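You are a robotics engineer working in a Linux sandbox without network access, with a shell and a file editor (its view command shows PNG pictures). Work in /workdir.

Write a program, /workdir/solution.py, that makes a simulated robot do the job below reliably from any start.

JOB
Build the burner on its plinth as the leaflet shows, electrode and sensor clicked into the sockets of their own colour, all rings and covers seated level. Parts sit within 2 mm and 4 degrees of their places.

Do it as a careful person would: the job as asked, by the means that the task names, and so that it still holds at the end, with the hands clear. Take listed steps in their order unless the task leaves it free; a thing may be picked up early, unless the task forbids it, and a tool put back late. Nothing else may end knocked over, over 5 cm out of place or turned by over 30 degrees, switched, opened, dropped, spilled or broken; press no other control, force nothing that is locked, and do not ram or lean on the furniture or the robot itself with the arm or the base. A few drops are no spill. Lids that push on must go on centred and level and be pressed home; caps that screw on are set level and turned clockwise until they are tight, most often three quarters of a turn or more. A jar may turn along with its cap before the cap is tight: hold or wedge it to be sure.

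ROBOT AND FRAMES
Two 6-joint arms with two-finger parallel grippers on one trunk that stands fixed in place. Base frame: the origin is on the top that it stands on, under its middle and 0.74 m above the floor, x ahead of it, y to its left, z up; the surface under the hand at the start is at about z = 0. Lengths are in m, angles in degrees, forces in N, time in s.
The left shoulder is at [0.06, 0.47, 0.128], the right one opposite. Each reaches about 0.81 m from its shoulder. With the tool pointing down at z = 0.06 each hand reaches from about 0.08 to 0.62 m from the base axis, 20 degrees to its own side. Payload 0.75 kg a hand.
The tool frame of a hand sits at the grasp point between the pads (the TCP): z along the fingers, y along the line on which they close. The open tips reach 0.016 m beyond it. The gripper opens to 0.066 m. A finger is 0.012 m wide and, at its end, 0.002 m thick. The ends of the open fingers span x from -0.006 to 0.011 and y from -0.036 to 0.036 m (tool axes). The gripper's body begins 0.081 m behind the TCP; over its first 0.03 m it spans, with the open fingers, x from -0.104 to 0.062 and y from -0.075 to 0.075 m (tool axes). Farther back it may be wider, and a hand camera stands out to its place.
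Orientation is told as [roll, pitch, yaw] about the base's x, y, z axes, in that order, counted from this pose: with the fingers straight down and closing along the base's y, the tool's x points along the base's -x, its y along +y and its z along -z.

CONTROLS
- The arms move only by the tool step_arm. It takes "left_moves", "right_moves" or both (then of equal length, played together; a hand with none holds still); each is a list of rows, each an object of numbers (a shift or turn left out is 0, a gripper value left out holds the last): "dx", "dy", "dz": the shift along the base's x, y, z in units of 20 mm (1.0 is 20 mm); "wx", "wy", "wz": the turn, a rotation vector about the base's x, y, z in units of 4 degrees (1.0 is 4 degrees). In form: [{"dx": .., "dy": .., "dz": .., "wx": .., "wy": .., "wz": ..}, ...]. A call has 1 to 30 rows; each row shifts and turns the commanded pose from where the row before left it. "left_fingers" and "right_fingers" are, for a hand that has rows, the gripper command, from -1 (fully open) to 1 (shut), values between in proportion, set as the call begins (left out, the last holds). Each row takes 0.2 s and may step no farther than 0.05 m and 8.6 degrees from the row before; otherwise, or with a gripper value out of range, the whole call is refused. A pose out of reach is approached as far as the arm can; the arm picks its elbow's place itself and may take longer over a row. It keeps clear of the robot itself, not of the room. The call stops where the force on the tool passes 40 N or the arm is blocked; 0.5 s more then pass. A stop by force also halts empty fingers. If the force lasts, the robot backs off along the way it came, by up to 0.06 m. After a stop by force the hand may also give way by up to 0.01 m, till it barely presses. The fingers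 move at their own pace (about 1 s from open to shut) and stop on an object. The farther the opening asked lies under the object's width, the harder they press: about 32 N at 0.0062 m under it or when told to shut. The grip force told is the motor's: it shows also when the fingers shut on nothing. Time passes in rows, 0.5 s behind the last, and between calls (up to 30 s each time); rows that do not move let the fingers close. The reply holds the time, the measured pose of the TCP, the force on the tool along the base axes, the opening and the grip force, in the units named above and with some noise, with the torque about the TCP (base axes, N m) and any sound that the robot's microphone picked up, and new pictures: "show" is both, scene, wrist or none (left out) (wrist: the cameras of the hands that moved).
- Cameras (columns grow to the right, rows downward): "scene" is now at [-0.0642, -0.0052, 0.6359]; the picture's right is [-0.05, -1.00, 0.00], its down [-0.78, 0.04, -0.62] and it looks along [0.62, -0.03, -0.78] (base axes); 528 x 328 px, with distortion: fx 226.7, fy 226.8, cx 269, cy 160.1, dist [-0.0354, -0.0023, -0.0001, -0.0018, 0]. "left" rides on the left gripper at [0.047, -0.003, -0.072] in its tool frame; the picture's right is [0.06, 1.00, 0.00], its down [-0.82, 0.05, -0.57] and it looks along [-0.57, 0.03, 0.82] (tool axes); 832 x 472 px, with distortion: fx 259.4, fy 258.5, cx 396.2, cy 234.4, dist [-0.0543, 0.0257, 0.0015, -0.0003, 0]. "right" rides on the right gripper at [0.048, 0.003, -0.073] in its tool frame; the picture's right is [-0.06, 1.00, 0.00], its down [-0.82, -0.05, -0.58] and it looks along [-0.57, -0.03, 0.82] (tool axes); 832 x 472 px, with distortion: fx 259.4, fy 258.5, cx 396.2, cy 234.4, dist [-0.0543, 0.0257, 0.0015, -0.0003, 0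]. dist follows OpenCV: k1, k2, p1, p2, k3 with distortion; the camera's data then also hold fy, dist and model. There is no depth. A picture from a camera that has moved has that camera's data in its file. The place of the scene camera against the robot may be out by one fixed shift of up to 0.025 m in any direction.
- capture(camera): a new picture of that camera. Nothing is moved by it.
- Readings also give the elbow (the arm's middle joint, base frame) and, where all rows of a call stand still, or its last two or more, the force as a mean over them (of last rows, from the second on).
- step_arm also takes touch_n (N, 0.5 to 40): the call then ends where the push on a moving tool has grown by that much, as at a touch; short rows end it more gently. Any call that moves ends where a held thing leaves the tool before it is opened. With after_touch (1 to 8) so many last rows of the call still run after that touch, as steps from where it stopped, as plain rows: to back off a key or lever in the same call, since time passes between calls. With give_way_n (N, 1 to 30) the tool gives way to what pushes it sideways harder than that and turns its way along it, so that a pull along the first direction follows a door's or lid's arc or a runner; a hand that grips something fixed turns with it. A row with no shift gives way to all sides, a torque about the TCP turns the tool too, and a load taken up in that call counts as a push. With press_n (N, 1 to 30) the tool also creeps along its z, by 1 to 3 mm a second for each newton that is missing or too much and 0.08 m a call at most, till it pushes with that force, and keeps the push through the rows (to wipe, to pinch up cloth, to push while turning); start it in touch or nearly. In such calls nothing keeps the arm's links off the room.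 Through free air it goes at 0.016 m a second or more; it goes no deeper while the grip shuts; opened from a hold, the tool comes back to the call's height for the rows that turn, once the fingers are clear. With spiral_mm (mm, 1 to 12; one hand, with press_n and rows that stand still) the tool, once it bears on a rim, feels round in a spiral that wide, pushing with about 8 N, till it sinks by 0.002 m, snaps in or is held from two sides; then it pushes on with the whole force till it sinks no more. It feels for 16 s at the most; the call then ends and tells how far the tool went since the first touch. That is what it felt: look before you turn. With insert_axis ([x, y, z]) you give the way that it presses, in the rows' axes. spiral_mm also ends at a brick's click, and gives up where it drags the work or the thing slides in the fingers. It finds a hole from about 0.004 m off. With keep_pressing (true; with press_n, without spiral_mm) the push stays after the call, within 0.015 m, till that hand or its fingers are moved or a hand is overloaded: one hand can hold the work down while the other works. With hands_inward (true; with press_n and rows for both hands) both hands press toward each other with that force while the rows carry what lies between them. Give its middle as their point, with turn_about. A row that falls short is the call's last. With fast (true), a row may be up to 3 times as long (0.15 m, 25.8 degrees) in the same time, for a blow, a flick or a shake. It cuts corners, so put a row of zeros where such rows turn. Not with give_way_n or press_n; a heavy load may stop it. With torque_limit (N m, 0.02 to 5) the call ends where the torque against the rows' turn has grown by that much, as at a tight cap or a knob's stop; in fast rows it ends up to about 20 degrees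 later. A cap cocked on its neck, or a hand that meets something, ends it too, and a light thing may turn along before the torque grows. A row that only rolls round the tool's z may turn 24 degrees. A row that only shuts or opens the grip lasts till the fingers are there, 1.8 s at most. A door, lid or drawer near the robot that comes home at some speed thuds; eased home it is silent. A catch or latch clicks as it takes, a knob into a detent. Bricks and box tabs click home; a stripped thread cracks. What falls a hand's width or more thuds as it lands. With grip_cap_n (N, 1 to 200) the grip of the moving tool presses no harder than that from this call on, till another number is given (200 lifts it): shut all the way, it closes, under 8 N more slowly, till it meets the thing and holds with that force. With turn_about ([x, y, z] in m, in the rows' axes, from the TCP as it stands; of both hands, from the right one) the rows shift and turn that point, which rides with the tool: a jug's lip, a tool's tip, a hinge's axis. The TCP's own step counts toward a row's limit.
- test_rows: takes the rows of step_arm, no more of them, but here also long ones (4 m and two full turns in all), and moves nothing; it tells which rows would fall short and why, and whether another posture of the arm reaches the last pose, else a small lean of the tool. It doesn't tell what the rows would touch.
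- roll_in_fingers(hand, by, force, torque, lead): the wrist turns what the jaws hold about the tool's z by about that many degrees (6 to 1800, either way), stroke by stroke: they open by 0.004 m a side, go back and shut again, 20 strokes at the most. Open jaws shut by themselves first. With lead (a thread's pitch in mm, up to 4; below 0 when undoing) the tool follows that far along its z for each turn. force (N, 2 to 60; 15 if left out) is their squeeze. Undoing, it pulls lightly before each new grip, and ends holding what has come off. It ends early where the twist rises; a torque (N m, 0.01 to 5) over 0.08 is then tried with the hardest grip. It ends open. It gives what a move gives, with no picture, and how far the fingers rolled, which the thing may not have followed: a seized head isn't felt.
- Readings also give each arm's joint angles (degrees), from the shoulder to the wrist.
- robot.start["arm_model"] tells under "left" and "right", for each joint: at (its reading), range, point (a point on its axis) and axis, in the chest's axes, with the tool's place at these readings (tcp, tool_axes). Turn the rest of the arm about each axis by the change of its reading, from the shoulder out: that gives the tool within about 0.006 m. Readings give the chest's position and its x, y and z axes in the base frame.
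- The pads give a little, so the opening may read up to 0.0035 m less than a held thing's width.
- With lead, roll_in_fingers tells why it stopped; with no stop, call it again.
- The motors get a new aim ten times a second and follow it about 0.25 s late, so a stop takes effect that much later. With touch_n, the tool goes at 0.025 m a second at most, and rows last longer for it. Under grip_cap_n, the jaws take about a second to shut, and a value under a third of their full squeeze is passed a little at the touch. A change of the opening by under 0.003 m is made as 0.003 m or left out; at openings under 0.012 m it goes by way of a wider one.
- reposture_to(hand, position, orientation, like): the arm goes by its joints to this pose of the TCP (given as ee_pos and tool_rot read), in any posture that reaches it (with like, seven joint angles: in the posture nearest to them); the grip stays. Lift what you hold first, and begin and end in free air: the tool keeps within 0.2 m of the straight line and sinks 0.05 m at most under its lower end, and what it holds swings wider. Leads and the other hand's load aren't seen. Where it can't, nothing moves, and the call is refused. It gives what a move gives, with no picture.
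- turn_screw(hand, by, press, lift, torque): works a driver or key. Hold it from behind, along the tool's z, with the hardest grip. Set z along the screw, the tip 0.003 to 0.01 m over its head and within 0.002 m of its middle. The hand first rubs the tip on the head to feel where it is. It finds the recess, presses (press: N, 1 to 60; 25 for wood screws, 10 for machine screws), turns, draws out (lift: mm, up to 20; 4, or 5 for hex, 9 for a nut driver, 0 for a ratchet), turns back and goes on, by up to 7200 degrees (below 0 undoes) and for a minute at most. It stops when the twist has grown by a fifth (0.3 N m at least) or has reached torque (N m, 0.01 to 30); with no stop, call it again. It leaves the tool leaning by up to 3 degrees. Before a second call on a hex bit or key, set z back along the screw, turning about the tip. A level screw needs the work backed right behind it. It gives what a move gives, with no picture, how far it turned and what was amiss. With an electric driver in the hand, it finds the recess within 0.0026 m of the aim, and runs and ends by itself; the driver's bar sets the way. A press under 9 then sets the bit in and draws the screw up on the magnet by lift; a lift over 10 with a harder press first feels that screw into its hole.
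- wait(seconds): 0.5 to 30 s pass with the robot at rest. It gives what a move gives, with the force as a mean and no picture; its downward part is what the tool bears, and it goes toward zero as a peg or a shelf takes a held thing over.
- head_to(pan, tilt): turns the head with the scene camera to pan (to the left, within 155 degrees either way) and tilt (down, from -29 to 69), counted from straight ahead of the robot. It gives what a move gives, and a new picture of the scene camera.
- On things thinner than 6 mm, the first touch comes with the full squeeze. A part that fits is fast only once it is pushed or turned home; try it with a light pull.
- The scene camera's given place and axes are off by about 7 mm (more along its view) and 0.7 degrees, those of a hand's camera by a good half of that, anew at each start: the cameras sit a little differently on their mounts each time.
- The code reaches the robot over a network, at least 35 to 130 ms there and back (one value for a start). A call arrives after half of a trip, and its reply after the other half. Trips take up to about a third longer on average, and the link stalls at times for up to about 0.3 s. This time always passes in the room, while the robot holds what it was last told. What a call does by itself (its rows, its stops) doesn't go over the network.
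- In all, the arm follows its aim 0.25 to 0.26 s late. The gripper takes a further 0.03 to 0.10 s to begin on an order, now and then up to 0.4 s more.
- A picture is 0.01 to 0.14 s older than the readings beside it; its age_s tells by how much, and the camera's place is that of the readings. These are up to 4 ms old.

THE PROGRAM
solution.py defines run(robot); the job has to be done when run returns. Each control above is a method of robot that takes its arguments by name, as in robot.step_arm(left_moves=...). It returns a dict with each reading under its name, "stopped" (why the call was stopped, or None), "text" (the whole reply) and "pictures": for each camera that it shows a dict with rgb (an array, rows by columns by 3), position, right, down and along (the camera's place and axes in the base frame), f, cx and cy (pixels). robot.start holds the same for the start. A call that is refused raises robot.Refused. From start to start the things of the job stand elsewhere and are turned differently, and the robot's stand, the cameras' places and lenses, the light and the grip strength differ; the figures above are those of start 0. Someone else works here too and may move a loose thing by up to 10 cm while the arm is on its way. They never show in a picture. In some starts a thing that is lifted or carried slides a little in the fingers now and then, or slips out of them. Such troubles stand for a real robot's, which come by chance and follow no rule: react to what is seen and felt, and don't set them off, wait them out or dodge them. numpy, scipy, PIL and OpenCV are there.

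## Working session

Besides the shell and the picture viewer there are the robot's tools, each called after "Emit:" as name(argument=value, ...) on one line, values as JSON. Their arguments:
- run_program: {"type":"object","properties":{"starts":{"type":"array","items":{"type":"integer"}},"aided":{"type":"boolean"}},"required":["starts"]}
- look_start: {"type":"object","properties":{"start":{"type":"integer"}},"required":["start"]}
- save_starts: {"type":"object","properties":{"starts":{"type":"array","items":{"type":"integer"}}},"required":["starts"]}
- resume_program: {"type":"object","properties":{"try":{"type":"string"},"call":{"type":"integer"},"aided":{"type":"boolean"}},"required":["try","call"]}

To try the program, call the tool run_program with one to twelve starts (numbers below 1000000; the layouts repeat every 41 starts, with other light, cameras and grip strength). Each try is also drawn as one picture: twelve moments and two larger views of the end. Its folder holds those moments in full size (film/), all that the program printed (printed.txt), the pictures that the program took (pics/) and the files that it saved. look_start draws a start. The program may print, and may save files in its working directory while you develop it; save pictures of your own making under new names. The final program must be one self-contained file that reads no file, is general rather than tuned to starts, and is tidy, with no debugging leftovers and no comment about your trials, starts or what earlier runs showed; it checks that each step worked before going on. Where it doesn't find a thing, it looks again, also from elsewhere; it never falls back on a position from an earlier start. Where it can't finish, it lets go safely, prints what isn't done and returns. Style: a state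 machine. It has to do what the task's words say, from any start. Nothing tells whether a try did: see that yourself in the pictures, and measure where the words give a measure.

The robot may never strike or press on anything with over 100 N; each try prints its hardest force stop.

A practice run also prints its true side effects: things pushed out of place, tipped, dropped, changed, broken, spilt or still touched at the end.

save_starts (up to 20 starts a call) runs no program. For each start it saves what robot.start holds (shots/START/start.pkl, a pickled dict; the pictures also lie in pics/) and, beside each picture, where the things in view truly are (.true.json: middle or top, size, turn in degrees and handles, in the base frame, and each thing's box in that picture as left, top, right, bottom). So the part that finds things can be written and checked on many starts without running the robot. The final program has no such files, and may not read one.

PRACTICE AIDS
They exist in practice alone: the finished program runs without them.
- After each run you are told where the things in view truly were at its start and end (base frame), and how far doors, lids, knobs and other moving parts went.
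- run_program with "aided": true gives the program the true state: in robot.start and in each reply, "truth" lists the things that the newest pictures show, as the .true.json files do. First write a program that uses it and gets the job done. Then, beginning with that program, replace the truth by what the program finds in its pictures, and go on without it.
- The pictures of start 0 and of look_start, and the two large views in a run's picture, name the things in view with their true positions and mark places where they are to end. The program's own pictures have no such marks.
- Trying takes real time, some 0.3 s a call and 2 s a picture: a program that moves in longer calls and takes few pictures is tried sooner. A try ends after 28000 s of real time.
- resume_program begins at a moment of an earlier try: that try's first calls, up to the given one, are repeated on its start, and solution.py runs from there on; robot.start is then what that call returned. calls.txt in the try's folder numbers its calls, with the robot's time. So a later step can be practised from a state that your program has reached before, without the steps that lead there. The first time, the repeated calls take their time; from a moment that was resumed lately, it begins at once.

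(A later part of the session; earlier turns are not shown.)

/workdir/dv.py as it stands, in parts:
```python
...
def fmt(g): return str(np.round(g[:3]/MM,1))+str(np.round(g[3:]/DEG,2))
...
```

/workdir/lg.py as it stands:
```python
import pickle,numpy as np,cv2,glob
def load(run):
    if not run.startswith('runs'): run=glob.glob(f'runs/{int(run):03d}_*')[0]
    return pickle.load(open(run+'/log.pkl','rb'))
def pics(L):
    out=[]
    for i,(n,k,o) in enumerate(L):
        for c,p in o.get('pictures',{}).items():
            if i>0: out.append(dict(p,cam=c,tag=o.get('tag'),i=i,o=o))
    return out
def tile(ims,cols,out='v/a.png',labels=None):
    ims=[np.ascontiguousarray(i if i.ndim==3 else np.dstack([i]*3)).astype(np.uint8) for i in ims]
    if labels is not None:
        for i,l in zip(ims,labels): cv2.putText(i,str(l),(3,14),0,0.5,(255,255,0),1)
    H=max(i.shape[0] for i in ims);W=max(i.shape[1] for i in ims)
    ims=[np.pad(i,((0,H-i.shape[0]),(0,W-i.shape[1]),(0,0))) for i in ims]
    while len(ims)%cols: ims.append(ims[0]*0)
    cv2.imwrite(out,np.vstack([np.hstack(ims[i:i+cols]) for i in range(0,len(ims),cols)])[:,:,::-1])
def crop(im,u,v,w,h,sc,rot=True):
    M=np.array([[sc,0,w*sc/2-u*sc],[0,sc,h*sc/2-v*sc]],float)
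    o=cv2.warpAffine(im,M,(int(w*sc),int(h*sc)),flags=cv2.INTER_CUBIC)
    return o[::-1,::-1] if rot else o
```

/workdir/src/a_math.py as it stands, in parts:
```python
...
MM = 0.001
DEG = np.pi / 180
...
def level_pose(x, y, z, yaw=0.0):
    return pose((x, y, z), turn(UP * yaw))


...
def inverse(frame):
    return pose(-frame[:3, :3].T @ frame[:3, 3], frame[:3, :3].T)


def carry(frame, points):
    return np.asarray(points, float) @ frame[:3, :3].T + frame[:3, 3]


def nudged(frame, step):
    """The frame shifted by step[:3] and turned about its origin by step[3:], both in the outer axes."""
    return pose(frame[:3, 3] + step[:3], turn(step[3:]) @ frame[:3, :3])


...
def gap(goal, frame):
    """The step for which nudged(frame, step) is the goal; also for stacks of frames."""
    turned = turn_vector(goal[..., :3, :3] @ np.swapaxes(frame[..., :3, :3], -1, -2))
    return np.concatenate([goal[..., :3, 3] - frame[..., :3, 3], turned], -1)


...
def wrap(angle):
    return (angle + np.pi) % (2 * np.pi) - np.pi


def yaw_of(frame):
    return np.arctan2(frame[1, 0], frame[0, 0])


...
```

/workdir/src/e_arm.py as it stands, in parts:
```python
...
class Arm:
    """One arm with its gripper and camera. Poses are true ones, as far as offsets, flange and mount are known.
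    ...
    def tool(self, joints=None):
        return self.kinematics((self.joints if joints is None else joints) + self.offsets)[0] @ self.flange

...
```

```bash
cd /workdir && cat src/h_table.py src/i_plan.py; cat harness.py; cat ex12.py; cat ed.py nt.sh sh.py dv.py t17.py
```

```text
# ---------------------------------------------------------------- what lies where

class Table:
    """The boards, the pins' holder, the loose parts and the burner as far as it is built."""

    def __init__(self, bench):
        self.bench, self.parts = bench, burner_parts()
        self.chart = Chart(1.5 * MM)
        self.boards, self.holder = [], None

    def assign_sockets(self):
        """The copper sensor goes to the warmer of the two sockets, the white electrode to the other."""
        warmths = [tint_of(Shape([socket]), self.bench.plinth, self.bench.views)[1] for socket in PLINTH_SOCKETS]
        trace('sockets', np.round(warmths, 2))
        for part, index in zip(self.parts, np.argsort(warmths)):
            part.seat[:2] = np.array(SOCKETS[index]) * MM

    def burner(self):
        """The shape of the plinth with all that is on it."""
        shape = PLINTH
        for part in self.parts:
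            if part.placed:
                shape = shape.joined(part.shape, part.seat / MM)
        return shape

    def cluttered(self, views):
        """The pictures with the holder and the burner as things that hide loose parts."""
        return [view.behind((HOLDER_TOP, self.holder), (self.burner(), self.bench.plinth)) for view in views]

    def find_plinth(self, views):
        """Find the plinth anew; of its quarter turns, the one nearest to what it had is taken."""
        bench = self.bench
        frame = find_square(views, PLINTH_AFAR, MM).frame
        quarters = np.round(wrap(yaw_of(bench.plinth) - yaw_of(frame)) / (np.pi / 2))
        frame = level_pose(*frame[:2, 3], 0, yaw_of(frame) + quarters * np.pi / 2)
        seen = fit(self.burner(), frame, views, [3 * MM, 3 * MM, MM, 0.3 * DEG, 0.3 * DEG, 2 * DEG])
        trace('find plinth', round(seen.match, 2), fmt(gap(seen.frame, bench.plinth)))
        if seen.match < 0.2:
            raise Trouble('the plinth was not found')
        bench.plinth = level_pose(*seen.frame[:2, 3], 0, yaw_of(seen.frame))

    def find_fixtures(self, views):
        """Find the green boards and the pins' holder."""
        green, cover = 0, 0
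        for view in views:
            image, shown = self.chart.laid(view, 12 * MM)
            green = green + shown * (image[..., 1] - image[..., 0]) / (image[..., 1] + image[..., 0] + 1)
            cover = cover + shown
        green = cv2.morphologyEx(np.uint8(green > 0.015 * cover), cv2.MORPH_OPEN, np.ones((5, 5)))
        self.boards = [cv2.convexHull(contour) for contour in cv2.findContours(green, cv2.RETR_EXTERNAL, cv2.CHAIN_APPROX_SIMPLE)[0]
                       if cv2.contourArea(contour) * self.chart.step ** 2 > 0.01]
        filled = HOLDER.joined(PIN, HOLDER_PLACES[0]).joined(PIN, HOLDER_PLACES[1])
        frames = self.chart.spots(HOLDER, [level_pose(0, 0, 0, yaw * DEG) for yaw in range(0, 180, 6)], views, 8)
        seen = max((fit(filled, frame, views, [5 * MM, 5 * MM, MM, 0.2 * DEG, 0.2 * DEG, 3 * DEG]) for frame in frames),
                   key=lambda sighting: sighting.match)
        self.holder = seen.frame
        trace('fixtures', len(self.boards), round(seen.match, 2), seen.frame[:3, 3])

    def relief(self, without=None, loose=True):
        """For each cell of the chart the height of what stands there."""
        heights = np.zeros(self.chart.places.shape[:2], np.float32)
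        for board in self.boards:
            cv2.fillConvexPoly(heights, board, 12 * MM)
            cv2.polylines(heights, [board], True, 12 * MM, 5)
        for shape, frame in ((HOLDER, self.holder), (PLINTH_BLOCK, self.bench.plinth)):
            cells = np.int32(self.chart.cells(carry(frame, shape.points))[::-1]).T
            cv2.fillConvexPoly(heights, cv2.convexHull(cells), shape.height)
        things = [(self.burner(), self.bench.plinth)]
        things += [(part.shape, part.frame) for part in self.parts
                   if loose and not part.placed and part.frame is not None and part is not without]
        for shape, frame in things:
            points = carry(frame, np.vstack([shape.skin, shape.points]))
            np.maximum.at(heights, self.chart.cells(points), points[:, 2])
        return heights

    def over(self, frame, half_x, half_y):
        """The cells of the chart that lie in a rectangle about the frame."""
        local = (self.chart.places - frame[:2, 3]) @ frame[:2, :2]
        return (np.abs(local) < (half_x, half_y)).all(2)

    def within(self, place, radius):
        return np.linalg.norm(self.chart.places - place[:2], axis=2) < radius

    def floors(self, part, place):
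        """The heights on which the part may rest with its middle near that place."""
        heights = self.relief(loose=False)[self.within(place, max(part.shape.radius, 0.015))]
        return np.linspace(heights.min(), heights.max(), 1 + int(np.ceil(np.ptp(heights) / (6.1 * MM))))

    def free_for(self, part):
        """The cells in reach where the part was not looked for in vain, and nothing else is known to be."""
        free = (self.chart.places[..., 0] < 0.53) & ~self.over(self.holder, 0.055, 0.018)
        for arm in self.bench.arms:
            free &= ~self.within(arm.pivots[0], 0.13)
        for other in self.parts:
            if other is not part and not other.placed and other.frame is not None:
                free &= ~self.within(other.middle(), max(other.shape.radius, 0.01))
        for place in part.not_at:
            free &= ~self.within(place, 0.015)
        return free

    def sightings(self, part, views):
        """Batches of the part's likeliest poses: in the holder, on the table and the boards, on the plinth."""
        if part.shape is PIN:
            frames = [self.holder @ pose(np.array(place) * MM) for place in HOLDER_PLACES]
            yield [part.confirm(frame, views, [MM, MM, MM / 4] + [DEG] * 3) for frame in frames]
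        free, plinth = self.free_for(part), self.over(self.bench.plinth, 0.1, 0.1)
        for floors, region in (((0, 12), free & ~plinth), ((32, 45, 60), free & plinth)):
            for tilt in sorted({0, 90} & set(part.tilts)):
                frames = [shifted(frame, UP * floor * MM) for floor in floors for frame in part.resting(tilt)[:12]]
                keep = 3 if part.shape.radius > 0.05 else 6
                places = [part.middle(frame) for frame in self.chart.spots(part.round_shape, frames, views, keep, region)]
                yield [part.examine(place, self.floors(part, place), views) for place in places]

    def search(self, part, views):
        """Look for a part all over these pictures; it is left with the best pose found, or with none."""
        part.frame, best = None, 0.12
        for batch in self.sightings(part, self.cluttered(views)):
            for seen in batch:
                trace_search(part, seen)
                if seen.match > best:
                    part.frame, best = seen.frame, seen.match
            if best > (0.2 if part.shape is PIN else 0.36):
                break
        trace('search', part.name, round(best, 2), None if part.frame is None else (part.middle(), round(tilt_of(part.frame) / DEG)))

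    def search_all(self, views):
        """Look for all loose parts, the large ones first."""
        loose = [part for part in self.parts if not part.placed]
        for part in loose:
            part.frame = None
        for part in sorted(loose, key=lambda part: -part.shape.radius):
            self.search(part, views)


# ---------------------------------------------------------------- choosing how to grip and how to set down

PAD = np.array([3.0, 0, 11.0]) * MM
HOVER = 0.06
SPARES = np.array([7, 4.5, 3]) * MM


class Room:
    """Rates poses of a hand by how easily the arm reaches them and how much room there is round it."""

    GAPS = ((1, 12.0), (2, 3.0), (3, 1.0), (5, 0.3))

    def __init__(self, table, without=None):
        self.chart = table.chart
        relief = table.relief(without)
        self.reliefs = [cv2.dilate(relief, cv2.getStructuringElement(cv2.MORPH_ELLIPSE, (2 * cells + 1,) * 2))
                        for cells, _ in self.GAPS]

    def crowding(self, tools, opening):
        fingers, body = (points @ tools[:, :3, :3].transpose(0, 2, 1) + tools[:, None, :3, 3] for points in hand_points(opening))
        cells, costs = self.chart.cells(fingers), 0
        for relief, (_, weight) in zip(self.reliefs, self.GAPS):
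            depths = (relief[cells] - fingers[..., 2] + 1.5 * MM).clip(0, 4 * MM) / (4 * MM)
            costs = costs + weight * (depths.max(1) + 4 * depths.mean(1))
        low = (self.reliefs[-1][self.chart.cells(body)] - body[..., 2]).max(1) + 0.015
        far = (body[..., 0] - 0.72 * body[..., 2]).max(1) - 0.46
        return costs + (low.clip(0) / 0.005) ** 2 + (far.clip(0) / 0.03) ** 2

    def openings(self, tools, width):
        """For each pose the best opening round a thing that wide, and its cost."""
        openings = np.minimum(width + 2 * SPARES, WIDEST)
        costs = np.array([self.crowding(tools, opening) + index for index, opening in enumerate(openings)])
        return openings[costs.argmin(0)], costs.min(0)

    @staticmethod
    def strain(arm, tools):
        joints, margins = arm.solve(tools)
        above = tools.copy()
        above[:, 2, 3] += HOVER
        margins = np.minimum(margins, arm.solve(above, joints)[1])
        costs = (12 * DEG / margins.clip(DEG)) ** 2 + (joints[:, 3] / (35 * DEG)) ** 2 + (joints[:, 5] / (110 * DEG)) ** 2
        wrists = (tools[:, :2, 3] - 0.2 * tools[:, :2, 2])[:, None]
        forearms = wrists + np.linspace(0, 0.5, 6)[:, None] * (arm.pivots[0, :2] - wrists)
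        by_trunk = (0.2 - np.linalg.norm(forearms, axis=2).min(1)).clip(0)
        return np.where(margins > 2 * DEG, costs + (by_trunk / 0.015) ** 2, np.inf)


def spun(frame, angles):
    return np.array([frame @ level_pose(0, 0, 0, angle) for angle in angles])


def grips_on(part):
    """Ways to hold the part, as poses of the tool in its frame, each with a cost; the fingers close along its y."""
    lying = tilt_of(part.frame) > 45 * DEG
    leans = np.arange(-60, 61, 5) if lying else np.arange(-30, 31, 6)
    for flip in (0, np.pi) if part.grip_point[1] else (0,):
        for lean in leans * DEG:
            for back in (0, 3.5 * MM) if lying else (0,):
                grip = hand_pose(part.grip_point, flip, -lean) @ pose(-PAD - UP * back)
                yield grip, ((lean - part.lean) / (18 * DEG)) ** 2 + back / (2 * MM)


def plan_grasps(table, part):
    """Ways (arm, tool pose in the part's frame, opening) to take the part so that it can be set down, best first."""
    spins = np.arange(0, 360, 7.5) * DEG
    before, after = Room(table), Room(table, part)
    seats = spun(table.bench.plinth @ pose(part.seat), spins)
    plans = []
    for grip, cost in grips_on(part):
        picks, places = spun(part.frame, spins) @ grip, seats @ grip
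        openings, crowding = before.openings(picks, part.width)
        setting = after.openings(places, part.width)[1]
        for arm in table.bench.arms:
            placing = setting + after.strain(arm, places)
            costs = cost + crowding + before.strain(arm, picks) + (placing if part.shape is HEAD else placing.min())
            plans += [(costs[i], arm, level_pose(0, 0, 0, spins[i]) @ grip, openings[i])
                      for i in np.argsort(costs)[:13:4] if np.isfinite(costs[i])]
    plans.sort(key=lambda plan: plan[0])
    trace('plans', [(round(float(c), 1), a.side, round(tilt_of(g @ pose(axes=FINGERS_DOWN)) / DEG), round(o / MM)) for c, a, g, o in plans[:4]])
    if not plans:
        raise Trouble('it is out of reach')
    return [plan[1:] for plan in plans]


def plan_seats(table, part, arm, held):
    """The part's poses in the plinth's frame in which the arm can set it down as it holds it, best first."""
    spins = np.zeros(1) if part.shape is HEAD else np.arange(0, 360, 5) * DEG
    seats = spun(pose(part.seat), spins)
    tools, room = table.bench.plinth @ seats @ inverse(held), Room(table, part)
    costs = room.openings(tools, part.width)[1] + room.strain(arm, tools)
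    trace('seats', np.round(np.sort(costs)[:3], 1))
    return [seats[i] for i in np.argsort(costs) if np.isfinite(costs[i])]


# ================================================================ development harness
import os, pickle, time, traceback, glob
np.set_printoptions(precision=3, suppress=True, linewidth=200)
LOG = []
NOTES = None
def fmt(g): return str(np.round(g[:3] / MM, 1)) + str(np.round(g[3:] / DEG, 2))
def trace(*a):
    clock = next((o['clock'] for _, _, o in LOG[::-1] if 'clock' in o), 0)
    print(len(LOG) - 1, clock, *a, file=NOTES, flush=True)
def trace_view(v): v.call = len(LOG) - 1; VIEWS.append(v)
def trace_tint(s, t): s.tint = np.round(t, 2)
def trace_search(*a): pass
VIEWS = []
def trace_(*a): pass
DRAWN = []
def trace_draw(views, shape, frame, at=None):
    for v in views:
        if not hasattr(v, 'call'): continue
        pts = v.pixels(carry(frame, v.outline(shape, frame)[0]))
        centre = carry(frame, UP * shape.height / 2 if at is None else at)
        size = 0.03 if at is not None else max(shape.radius * 1.25, shape.height * 0.7)
        DRAWN.append((v.call, v.arm.side, np.float32(pts), v.pixels(centre), size * 259 / np.linalg.norm(centre - v.frame[:3, 3])))
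class Recorder:
    def __init__(s, robot, past=()):
        s.robot = robot; s.past = list(past)
        s.start = s.past.pop(0)[2] if s.past else robot.start
        s.Refused = robot.Refused if robot else RuntimeError
        LOG.append(('start', {}, s.start))
    def __getattr__(s, name):
        def call(**k):
            if s.past:
                n, k0, o = s.past.pop(0)
                assert n == name, ('replay differs', len(LOG), n, name)
            elif s.robot is None: raise KeyboardInterrupt
            else: o = getattr(s.robot, name)(**k); o['wall'] = time.time()
            LOG.append((name, k, o))
            return o
        return call
real_run = run
def run(robot):
    global NOTES
    NOTES = open('notes.txt', 'w')
    past = pickle.load(open(RESUME[0], 'rb'))[:RESUME[1] + 1] if RESUME else ()
    try: real_run(Recorder(robot, past))
    except Exception: trace(traceback.format_exc()); print(traceback.format_exc()[-600:])
    finally: pickle.dump(LOG, open('log.pkl', 'wb')); pickle.dump(DRAWN, open('drawn.pkl', 'wb'))
def run(robot):
    b=Bench(robot)
    for a in b.arms: b.park(a)
    arm=b.arms[1];p=np.array([.32,-.03,.12]);h=arm.heading(p);goal=hand_pose(p,h,-12*DEG)
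    arm.swing(shifted(goal,UP*.05));arm.glide(goal);q0=arm.aim.copy();R=[];rng=np.random.default_rng(int(abs(robot.start['left_ee_pos'][0])*1e4))
    def go(aims): arm.send(aims,in_touch=True)
    V={'a':(.8,[0]),'b':(1.5,[.5,0]),'c':(1.5,[.8,.6,.4,.2,0]),'d':(2.5,[.67,.33,0]),'e':(1.5,[.55,.25,.08,0]),'f':(1.5,[.9,.8,.7,.6,.5,.4,.3,.2,.1,0])}
    for name,(H,ramp) in V.items():
        for j in (3,4) if name not in 'bc' else (0,2,3,4):
            e=np.eye(6)[j]*DEG*(.5 if j==0 else 1)
            for k in range(7):
                t=q0+e*rng.uniform(-.5,.5);before=arm.joints
                go([(arm.aim+t-e*H)/2,t-e*H]);go([t-e*H*s for s in ramp]);R.append(((name,j),t,arm.joints,before))
    S=Arm.SHOULDER*DEG;e=np.array([0,0,0,1,1,0])*DEG
    for k in range(12):
        go([q0-S*2,q0-S*4,q0-S*4]);go([q0-S*3,q0-S*2,q0-S]);t=q0-S
        go([t-e*.75,t-e*1.5]);go([t-e*1.5*s for s in (.67,.33,0)])
        if k%2: t=t-e*.2;go([t])
        before=arm.joints
        n=(8,8,3,3)[k%4];go([t+S*1.5*(i+1)/n for i in range(n)]);R.append((('dip',k%4),t,arm.joints,before))
    pickle.dump(R,open('fr.pkl','wb'))
def sub(f,a,b,cnt=1):
    f='/workdir/src/'+f;s=open(f).read();assert a in s,(f,a);open(f,'w').write(s.replace(a,b,cnt))
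def between(f,a,b,new):
    f='/workdir/src/'+f;s=open(f).read();i=s.index(a);j=s.index(b,i) if b else len(s);open(f,'w').write(s[:i]+new+s[j:])
#!/bin/bash
# nt.sh run start first last [regex]
awk -v a=$3 -v b=$4 '$1+0>=a && $1+0<=b && $0 !~ /^ /' runs/$(printf %03d $1)_start$2/notes.txt | grep -E "${5:-.}" | grep -vE "${6:-^$}" | sed -E 's/ +/ /g; s/\[ /[/g; s/ \]/]/g' | cut -c1-${W:-210}
# sh.py run:start:first:last ... [cols] : overlays drawn by the program between these calls
import sys,pickle,glob,numpy as np,cv2
from lg import tile,crop
A=sys.argv[1:];cols=int(A.pop()) if ':' not in A[-1] else 5;W=1700//cols;ims=[];lab=[]
for spec in A:
    r,st,a,b=map(int,spec.split(':'));d=f'runs/{r:03d}_start{st}';L=pickle.load(open(d+'/log.pkl','rb'));D=pickle.load(open(d+'/drawn.pkl','rb'))
    for call,side,pts,c,r in D:
        if a<=call<=b:
            w=2*r*1.15;sc=W/w;im=L[call][2]['pictures'][side]['rgb']
            im=np.ascontiguousarray((255*(crop(np.float32(im),*c,w,w,sc,False).clip(0,255)/255)**.65).astype(np.uint8))
            for p in pts: cv2.circle(im,tuple(int(x) for x in (p-c+w/2)*sc*16),12,(0,255,255),-1,cv2.LINE_AA,4)
            ims.append(im[::-1,::-1]);lab.append(f'{st}:{call}')
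    del L
tile(ims,cols,labels=lab)
# development helpers on top of the solution's sources
import glob,pickle,json,sys,time,os
def trace(*a): pass
def trace_tint(s,t): s.tint=np.round(t,2)
FOUND=[]
def trace_search(p,s): FOUND.append((p,s))
def trace_draw(*a): pass
def trace_(*a): pass
def trace_view(v): pass
def trace_spots(f):
    global SPOTS;SPOTS=f
for f in sorted(glob.glob('/workdir/src/*.py')): exec(compile(open(f).read(),f,'exec'))
from lg import load,pics,tile,crop
np.set_printoptions(precision=2,suppress=True,linewidth=170)
def toolT(s,h): return pose(s[h+'_ee_pos'],Rotation.from_euler('xyz',s[h+'_tool_rot'],degrees=True).as_matrix()@FINGERS_DOWN)
def draw(view,items,centre,w,h,sc,gam=.7,rot=True):
    u,v=view.pixels(np.array(centre,float)) if len(centre)==3 else centre
    im=np.ascontiguousarray((255*(crop(view.image,u,v,w,h,sc,False).clip(0,255)/255)**gam).astype(np.uint8))
    for shape,frame in items:
        for a in view.pixels(carry(frame,view.outline(shape,frame)[0])):
            cv2.circle(im,(int((a[0]-u+w/2)*sc*16),int((a[1]-v+h/2)*sc*16)),13,(0,255,255),-1,cv2.LINE_AA,4)
    return im[::-1,::-1] if rot else im
def fmt(g): return str(np.round(g[:3]/MM,1))+str(np.round(g[3:]/DEG,2))
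def truth0(i):
    T={}
    for f in glob.glob(f'/workdir/shots/{i}/pics/*.true.json'):
        for t in json.load(open(f))['things']: T[t['name']]=t
    return T
class Fake:
    def __init__(s,L): s.start=L[0][2]
def views_of(L,arms):
    V=[]
    for i,(n,k,o) in enumerate(L):
        if n=='step_arm' and o.get('pictures'):
            for c,p in o['pictures'].items():
                a=[a for a in arms if a.side==c][0];a.read(o);v=View(p);v.arm,v.joints,v.opening,v.call=a,a.joints,a.opening,i;a.place(v);V.append(v)
    return V
def ld(run,start): return pickle.load(open(f'/workdir/runs/{int(run):03d}_start{start}/log.pkl','rb'))
def bench(run,st):
    L=ld(run,st);b=Bench(Fake(L));c,b.plinth=pickle.load(open(f'/workdir/cal/{st}.pkl','rb'))
    for a,x in zip(b.arms,c): a.offsets,a.flange,a.mount=x
    return b,views_of(L,b.arms),L
# replay calibrations, dump bearings and survey sightings
from dv import *
import builtins
class Replay:
    def __init__(s,L): s.L=L;s.start=L[0][2]
NM={'spoked head':'spoked burner head','brass ring':'brass flame ring','black ring':'black cover ring','brass crown':'small brass crown','black cover':'small black cover'}
for spec in sys.argv[1:]:
    run,st=map(int,spec.split(':'));L=ld(run,st)[:75];b=Bench(Fake(L));V=views_of(L,b.arms);T=truth0(st)
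    pl=T['burner plinth'];cal=[v for v in V if v.frame[2,3]<.34 and abs(v.frame[1,3]-pl['centre'][1])<.2 and v.call<44]
    sv=[v for v in V if v.call>max(c.call for c in cal) and v.joints is not None and v.arm.tool(v.joints)[2,3]>.22]
    b.plinth=level_pose(*pl['centre'][:2],0,0)
    for a in b.arms:
        own=[v for v in cal if v.arm is a];b.find_mount(a,own)
        for grp,doubt in ((own[:2],.06),(own[2:],.025)):
            b.views+=grp
            for v in grp: b.take_bearing(v,doubt)
            m=b.adjust()
    B=[(v.arm.side,v.joints,inverse(c)@s,np.kron(np.eye(2),c[:3,:3].T),w) for v,(c,s,w) in b.bearings.items()]
    # sightings of parts in single survey views (camera frame)
    S=[];tb=Table(b)
    for v in sv: v.arm.place(v)
    for p in tb.parts[3:]:
        tr=T.get(NM[p.name])
        if tr is None: continue
        for v in sv:
            c=np.array(tr['centre']);px=v.pixels(c)
            if not v.shows(px) or np.linalg.norm(px-v.middle)>260: continue
            seen=p.examine(c,[0,.012] if c[2]<.016 or tr['tilt']>3 else [.012],[v],18*MM)
            if seen.match>.42: S.append((v.arm.side,v.joints,p.name,c,carry(inverse(v.frame),p.middle(seen.frame))))
    print(spec,len(B),len(S),round(m/MM,2),np.round((b.plinth[:2,3]-pl['centre'][:2])/MM,1),pl.get('turn'),round(yaw_of(b.plinth)/DEG,1),flush=True)
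    st0=dict(L[0][2]);pickle.dump((st0,B,S,[a.mount for a in b.arms],pl),open(f'cal/b{st}.pkl','wb'))
```

```bash
cd /workdir && ls cal && cat > t18.py <<'EOF'
# study calibration models on dumped bearings
from dv import *
class F:
    def __init__(s,st): s.start=st
D={}
for st in (0,6,14,34,16,17,18,20,23):
    s0,B,S,M,pl=pickle.load(open(f'cal/b{st}.pkl','rb'))
    arms={h:Arm(F(s0),h) for h in ('left','right')}
    for a,m in zip(arms.values(),M): a.mount=m
    D[st]=(arms,B,S,pl)
def solve(st,doubts,fix=False,useS=False,flex=None):
    arms,B,S,pl=D[st]
    start=level_pose(*pl['centre'][:2],0,0)
    y=yaw_of(arms[B[0][0]].tool(B[0][1])@arms[B[0][0]].mount@B[0][2]);start=level_pose(*pl['centre'][:2],0,y)
    ty=np.radians(pl['yaw']);ty=ty+np.round(wrap(y-ty)/(np.pi/2))*np.pi/2
    start=level_pose(*pl['centre'][:2],0,ty)
    def cam(h,q):
        a=arms[h];return a.tool(q if flex is None else q+flex(a,q))@a.mount
    def mis(v):
        for a,o in zip(arms.values(),v[3:].reshape(2,12)*doubts): a.offsets,a.flange=o[:6],nudged(np.eye(4),o[6:])
        P=nudged(start,np.array([v[0],v[1],0,0,0,5*v[2]])*.01*(0.02 if fix else 1))
        return [K.T@gap(inverse(cam(h,q))@P,seen) for h,q,seen,K,w in B],P
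    def sres(): return np.array([carry(cam(h,q),m)-c for h,q,n,c,m in S]).reshape(-1,3)
    def res(v):
        m,P=mis(v);r=[b[4]@x for b,x in zip(B,m)]+[v[:3]/4,v[3:]]
        if useS: r.append((sres()/(MM*np.array([1,1,3]))).ravel())
        return np.concatenate(r)
    r=least_squares(res,np.zeros(27),loss='soft_l1',ftol=1e-5);m,P=mis(r.x)
    return r,gap(P,start),np.array(m),sres()
if __name__=='__main__':
  doubts=np.array([1.5,1,1.5,2.5,2.5,2.5]+[1.5*MM/DEG]*3+[.3]*3)*DEG
  for st in D:
    for fix in (False,True):
        r,g,m,s=solve(st,doubts,fix)
        print(st,fix,round(r.cost,1),fmt(g),*[f'{np.round(a.offsets/DEG,1)}{np.round(a.flange[:3,3]/MM,1)}' for a in D[st][0].values()],np.round(np.median(np.abs(s),0)/MM,1) if len(s) else '',len(s))
EOF
time python3 t18.py
```

```text
0.pkl
14.pkl
16.pkl
17.pkl
18.pkl
20.pkl
23.pkl
34.pkl
6.pkl
b0.pkl
b14.pkl
b16.pkl
b17.pkl
b18.pkl
b20.pkl
b23.pkl
b34.pkl
b6.pkl
0 False 71.8 [-0.6  5.8  0. ][0.   0.   0.51] [-0.8  1.2 -1.1 -2.   4.  -1.6][-0.5 -0.1 -1.2] [-0.5 -0.4 -0.1  4.  -1.  -0.3][-0.4 -0.4  0.3] [4.4 6.8 0.9] 15
0 True 79.5 [-0.4  5.7  0. ][0.   0.   0.41] [-0.8  1.2 -1.1 -2.   4.  -1.7][-0.6 -0.1 -1.2] [-0.6 -0.4 -0.1  4.  -1.  -0.2][-0.4 -0.4  0.3] [4.  6.3 1. ] 15
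6 False 101.1 [15.6 -3.4  0. ][ 0.    0.   -1.43] [-1.7  0.3 -0.9  4.  -2.2  0.1][-1.1  0.9 -0.4] [-2.7 -0.6  0.4  3.6 -1.2 -1.5][-0.4 -0.2  0.2] [8.5 4.3 2.2] 12
6 True 127.4 [15.2 -3.2  0. ][ 0.    0.   -1.24] [-1.7  0.3 -0.8  4.  -2.3  0.3][-1.1  0.9 -0.4] [-2.7 -0.6  0.4  3.6 -1.2 -1.6][-0.4 -0.3  0.2] [8.5 4.  2.2] 12
14 False 22.6 [ 1.4 -1.4  0. ][0.   0.   0.03] [-0.3 -0.2  0.3  1.4 -1.3 -0.3][-0.4  0.2  0.3] [ 0.8  0.3 -0.2 -2.4 -0.6  4.2][-0.4  0.1  0. ] [1.5 1.9 1.4] 10
14 True 24.5 [ 1.1 -1.4  0. ][0.   0.   0.02] [-0.3 -0.3  0.3  1.4 -1.2 -0.3][-0.4  0.2  0.3] [ 0.8  0.2 -0.1 -2.4 -0.6  4.3][-0.4  0.1  0. ] [1.3 1.8 1.4] 10
34 False 32.8 [1.1 1.9 0. ][0.   0.   0.84] [-1.5 -0.3  0.3  1.8  1.9  1. ][-0.3  0.4  0.3] [ 0.9  0.5 -0.7 -1.2 -1.  -1. ][-0.2  0.1  0.2] [4.1 3.  0.4] 14
34 True 37.5 [0.9 1.8 0. ][0.   0.   0.75] [-1.5 -0.3  0.3  1.8  1.9  0.9][-0.3  0.4  0.3] [ 0.9  0.5 -0.6 -1.2 -1.  -0.9][-0.3  0.1  0.2] [3.9 2.7 0.5] 14
16 False 26.8 [ 3.  -0.1  0. ][0.   0.   0.62] [-1.  -0.3  0.   2.1  0.2 -0.9][-0.1  0.3  0.1] [ 0.6 -0.   0.2 -1.  -1.6  3.8][-0.6 -0.2 -0.6] [4.7 0.3 1.7] 5
16 True 31.1 [ 2.5 -0.3  0. ][0.   0.   0.52] [-1.  -0.3  0.1  2.1  0.2 -1. ][-0.1  0.4  0.1] [ 0.6 -0.1  0.3 -1.  -1.7  4. ][-0.7 -0.3 -0.6] [4.3 0.3 1.8] 5
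17 False 22.0 [8.4 0.5 0. ][0.   0.   0.12] [-0.   0.5 -0.8  0.  -1.6  3. ][-0.1  0.3  0.2] [ 1.2 -0.2  0.  -2.  -3.6 -0.4][-0.8  0.7  1. ] [11.   1.4  1.1] 5
17 True 31.0 [7.2 0.3 0. ][0.   0.   0.07] [ 0.1  0.4 -0.8  0.  -1.6  3. ][-0.1  0.3  0.3] [ 1.3 -0.4  0.2 -2.  -3.7 -0.2][-1.   0.8  1.1] [10.2  1.9  1.5] 5
18 False 17.2 [ 1.8 -0.5  0. ][ 0.   0.  -0.3] [ 0.4  0.4 -0.7 -0.4 -0.3 -0.9][-0.3  0.1 -0.2] [-0.9  0.1  0.2  1.3  0.3  0.5][-0.2  0.1 -0.5] [0.6 1.7 1.8] 6
18 True 19.1 [ 1.4 -0.5  0. ][ 0.   0.  -0.2] [ 0.4  0.4 -0.7 -0.3 -0.3 -0.8][-0.3  0.1 -0.2] [-0.9  0.   0.3  1.3  0.3  0.5][-0.3  0.1 -0.6] [0.9 1.5 1.9] 6
20 False 41.8 [-3.2  0.1  0. ][ 0.    0.   -0.26] [-0.1  0.2 -0.2 -0.1  1.8 -1.2][-0.4  0.  -0.7] [-0.4 -0.4  0.3  1.6  0.9  0.9][-1.1 -0.4 -0.7] [4.1 0.9 0.9] 5
20 True 45.1 [-2.9  0.1  0. ][ 0.    0.   -0.17] [-0.2  0.2 -0.2 -0.1  1.8 -1.1][-0.4  0.  -0.7] [-0.4 -0.3  0.3  1.6  0.9  0.8][-1.  -0.4 -0.7] [4.  1.1 0.8] 5
23 False 21.8 [-1.9 -0.5  0. ][0.  0.  0.4] [-1.1 -0.3  0.1  1.9  2.3 -1.3][-0.4  0.4  1.1] [-2.1 -0.3  0.5  4.4  1.2 -1.6][-0.   0.2  0.4] [3.9 1.8 1.7] 6
23 True 24.2 [-1.4 -0.3  0. ][0.   0.   0.38] [-1.1 -0.3  0.1  1.9  2.3 -1.3][-0.4  0.4  1.1] [-2.1 -0.2  0.4  4.4  1.2 -1.6][0.1 0.2 0.4] [3.5 1.7 1.5] 6
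real	0m35.311s
user	0m35.363s
sys	0m0.074s
```

```bash
cd /workdir && cat > t19.py <<'EOF'
from t18 import *
doubts=np.array([1.5,1,1.5,2.5,2.5,2.5]+[1.5*MM/DEG]*3+[.3]*3)*DEG
for st in (6,0,17):
    r,g,m,s=solve(st,doubts)
    arms,B,S,pl=D[st];print(st,pl['centre'])
    for b,x in zip(B,m): print(b[0],np.round(b[1]/DEG),fmt(b[3]@x),np.round(b[4]@(x),1))
    for z,x in zip(S,s): print(z[0],z[2],np.round(z[1]/DEG),z[3],np.round(x/MM,1))
EOF
time python3 t19.py
```

```text
6 [0.303, -0.061, 0.023]
left [66. 33. 48. -0. 89. 20.] [ 0.1  0.4 -0.2][ 0.05 -0.36  0.06] [ 1.2  0.   2.8 -1.3  1.9 -2.3]
left [ 66.  52.  20.  -0. 103.  80.] [ 1.7 -1.2 -0.9][ 0.49  0.48 -0.02] [-14.1   9.4  -3.   -2.3  -2.5   2.8]
left [ 75.  54.  28. -23. 105.  93.] [-0.2 -0.   0. ][ 0.03 -0.14  0.  ] [ 0.7 -2.  -0.3 -0.8  0.3 -1.6]
left [66. 23. 88. -4. 43.  8.] [-0.1 -0.1  0. ][-0.3  -0.38 -0.15] [-1.1 -0.3 -1.2 -5.7  0.9 -2.3]
left [ 66.  57.  22.  -4. 106. -82.] [-0.8 -0.4 -0.4][-0.47  0.53  0.33] [ -0.4   7.9  -0.5 -12.1  -0.2   0.3]
left [ 57.  48.  42.  15.  90. -31.] [0.3 0.9 0.2][-0.07  0.13 -0.  ] [ 3.9 -6.7  4.2  1.9  0.  -0.2]
right [59.  6. 88. -1. 75. 20.] [ 0.  -0.  -0.1][0.18 0.17 0.04] [-0.5  0.  -0.1  0.3  1.2  0.7]
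right [59. 17. 81. -0. 77. 80.] [-0.2 -0.1 -0.3][ 0.44 -0.19 -0.16] [-2.2 -1.2  0.6  0.1  2.3 -0.1]
right [51. 29. 73. 14. 84. 81.] [-0.  -0.1  0.1][ 0.41 -0.34 -0.29] [-0.5 -0.1 -0.9 -0.9  5.2 -0.3]
right [ 61.   3. 114.  -5.  33.  14.] [ 0.1  0.1 -0. ][-0.03  0.1   0.12] [-0.3  0.8  1.3  1.4  0.9  0.2]
right [ 61.  27.  75.  -4.  80. -76.] [-0.  -0.2  0.1][-0.06 -0.03 -0.1 ] [ 1.  -0.4 -1.1  1.  -0.   0.6]
right [ 72.  22.  85. -25.  72.   1.] [ 0.1  0.2 -0.1][-0.26  0.3   0.12] [-1.   1.1  0.2  2.5  1.9  1.3]
left spoked head [ 61.   4.  82.   4. 104.  61.] [0.41 0.15 0.02] [14.6 -9.3  0.2]
left spoked head [34. -7. 94. -4. 97. 32.] [0.41 0.15 0.02] [ 9.9 -4.1  4.5]
left spoked head [ 36. -11.  98. -13.  84.  35.] [0.41 0.15 0.02] [10.6 -2.5  1.3]
left brass ring [ 50. -24. 108.  -1. 103.  49.] [0.32 0.36 0.02] [13.8 -7.   0.9]
left brass ring [34. -7. 94. -4. 97. 32.] [0.32 0.36 0.02] [12.9 -3.1  3.3]
right black ring [ 50. -23. 106.   0. 101.  50.] [ 0.34 -0.33  0.02] [ 6.8 -3.9 -1.3]
right black ring [35. -6. 92. -3. 97. 33.] [ 0.34 -0.33  0.02] [ 6.6 -4.5  0.4]
right black ring [ 37. -10.  97. -13.  83.  37.] [ 0.34 -0.33  0.02] [ 7.1 -5.7  5.4]
right brass crown [35. -6. 92. -3. 97. 33.] [ 0.4  -0.51  0.02] [ 3.8 -9.4 -3.8]
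right brass crown [ 37. -10.  97. -13.  83.  37.] [ 0.4  -0.51  0.02] [ 3.9 -9.4 -2.5]
right black cover [ 61.   5.  81.   5. 103.  62.] [ 0.17 -0.29  0.01] [ 9.3  0.  -3. ]
right black cover [ 50. -23. 106.   0. 101.  50.] [ 0.17 -0.29  0.01] [ 7.8  0.7 -1.9]
0 [0.336, -0.032, 0.023]
left [62. 26. 59.  0. 84. 20.] [0.1 0.1 0.1][ 0.06 -0.09 -0.02] [ 1.2  0.4  0.5 -0.3  1.4 -0.4]
left [62. 40. 42. -0. 93. 80.] [-0.1  0.2 -0.3][ 0.09  0.04 -0.03] [-0.  -0.7  1.9  0.2  0.4  0.4]
left [ 71.  54.  26. -17.  99.  96.] [ 0.8 -0.1  0.5][ 0.06 -0.14 -0.03] [-1.   7.1 -2.3 -3.8  0.3 -0.6]
left [62. 17. 94.  3. 35. 10.] [-0.  -1.   0.3][-0.27 -0.22 -0.1 ] [-1.7 -1.1 -8.1 -3.5 -0.8 -0.7]
left [ 62.  52.  29.   2.  96. -80.] [-0.3 -0.1 -0.3][0.1  0.01 0.02] [ 0.3  3.3  0.6 -1.  -0.4 -0.3]
left [ 52.  39.  56.  22.  77. -31.] [-0.1  0.4  0.8][ 0.07  0.09 -0.06] [ 0.6 -6.6  0.4  4.7  0.1  0.1]
right [59. 16. 74. -1. 78. 21.] [-0.4  0.  -0.3][0.38 0.16 0.1 ] [ 0.5 -3.6  0.3  1.8  3.3  0.2]
right [59. 27. 64. -0. 84. 80.] [-0.  -0.1 -0.3][ 0.57 -0.26 -0.19] [-1.9  0.5  0.9 -0.8  4.4  0.5]
right [50. 38. 56. 13. 91. 81.] [-0.  -0.1  0.2][ 0.66 -0.32 -0.28] [-0.5  0.1 -1.6  0.6  7.  -0.3]
right [ 59.  10. 106.  -5.  36.  11.] [0.2 0.  0.1][-0.08  0.13  0.14] [-0.5  1.6  0.   2.1  1.   0.3]
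right [ 59.  36.  60.  -4.  86. -79.] [ 0.  -0.   0.2][-0.3  -0.08 -0.11] [-0.5  0.  -1.1  3.1  0.5  0.3]
right [ 69.  29.  73. -25.  76.  -4.] [ 0.   0.1 -0.1][-0.08  0.36  0.08] [-0.7  0.2  0.7  1.1  2.8  0.4]
left spoked head [60.  3. 82. 10. 97. 63.] [0.47 0.29 0.02] [-4.4  7.1  0.6]
left spoked head [ 48. -25. 108.   6.  96.  50.] [0.47 0.29 0.02] [-5.   7.6  2.5]
left spoked head [33. -8. 95.  2. 90. 34.] [0.47 0.29 0.02] [-5.9  9.5  0.9]
left spoked head [ 35. -12.  98.  -7.  77.  37.] [0.47 0.29 0.02] [-6.4 10.6  2.2]
left brass ring [ 48. -25. 108.   6.  96.  50.] [0.3  0.31 0.02] [-6.2  5.3  4.4]
left brass ring [33. -8. 95.  2. 90. 34.] [0.3  0.31 0.02] [-6.3  7.1  4.1]
right black ring [ 59.   4.  81.   5. 102.  61.] [ 0.41 -0.29  0.02] [ 3.1  5.9 -1.6]
right black ring [ 48. -24. 106.  -0. 102.  48.] [ 0.41 -0.29  0.02] [ 2.9  6.8 -0.8]
right black ring [33. -6. 93. -4. 96. 33.] [ 0.41 -0.29  0.02] [ 2.6  7.1 -0.1]
right black ring [ 35. -10.  97. -13.  83.  36.] [ 0.41 -0.29  0.02] [ 2.4  7.4 -0.3]
right brass crown [33. -6. 93. -4. 96. 33.] [ 0.37 -0.48  0.01] [ 4.7  5.5 -0.4]
right brass crown [ 35. -10.  97. -13.  83.  36.] [ 0.37 -0.48  0.01] [ 4.5  5.8 -0.5]
right black cover [ 59.   4.  81.   5. 102.  61.] [ 0.25 -0.24  0.02] [1.5 5.4 2.2]
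right black cover [ 48. -24. 106.  -0. 102.  48.] [ 0.25 -0.24  0.02] [ 1.9  5.4 -0.4]
right black cover [33. -6. 93. -4. 96. 33.] [ 0.25 -0.24  0.02] [1.8 4.7 4.6]
17 [0.239, -0.027, 0.023]
left [68. 20. 69. -0. 81. 20.] [-0.1  0.1 -0.4][ 0.2  -0.16 -0.15] [-1.4  0.4  1.2 -1.3  1.   0. ]
left [68. 31. 58. -0. 86. 80.] [ 0.   0.1 -0.2][ 0.07  0.   -0.01] [-0.1  0.3  1.1 -0.3  0.2 -0.3]
left [71. 14. 99. -2. 43.  8.] [-0.1 -0.5  0.4][-0.11  0.01  0.05] [-0.4 -1.  -4.4 -0.3 -0.5 -0.7]
left [ 73.  39.  55.  -5.  90. -79.] [-0.  -0.1  0.1][-0.06  0.08 -0.  ] [ 0.1  0.1 -0.6 -0.7  0.   0.7]
left [ 62.  34.  63.  15.  84. -33.] [0.1 0.1 0.1][-0.03  0.04 -0.03] [ 0.7 -1.1  0.   0.4  0.2  0.3]
right [67.  9. 84.  0. 76. 20.] [-0.   0.1 -0.1][0.04 0.24 0.14] [ 0.1 -0.3  0.8  1.9  1.4  0.4]
right [67. 20. 76. -1. 80. 80.] [-0.1  0.1 -0.2][ 0.07 -0.09 -0.04] [-0.5 -0.7  1.  -0.5  0.5 -0.3]
right [57. 28. 74. 19. 85. 79.] [ 0.1 -0.1  0.1][0.31 0.06 0.02] [-0.2  0.9 -0.6  1.8  1.9 -0.3]
right [ 67.   2. 116.   1.  36.  11.] [ 0.2 -0.1  0.4][-0.19  0.09  0.09] [-0.3  3.1 -0.8  1.6 -0.1  0.2]
right black ring [ 46. -24. 107.   6. 103.  48.] [ 0.39 -0.24  0.02] [11.2 -1.4 -2.6]
right black ring [31. -7. 92.  2. 99. 33.] [ 0.39 -0.24  0.02] [11.   0.8 -1.1]
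right black ring [ 33. -11.  97.  -6.  85.  36.] [ 0.39 -0.24  0.02] [11.   1.7 -0.9]
right brass crown [ 46. -24. 107.   6. 103.  48.] [ 0.18 -0.37  0.02] [10.4 -1.9 -2.2]
right black cover [ 46. -24. 107.   6. 103.  48.] [ 0.17 -0.25  0.01] [10.5 -1.3 -0.8]
real	0m6.859s
user	0m6.903s
sys	0m0.087s
```

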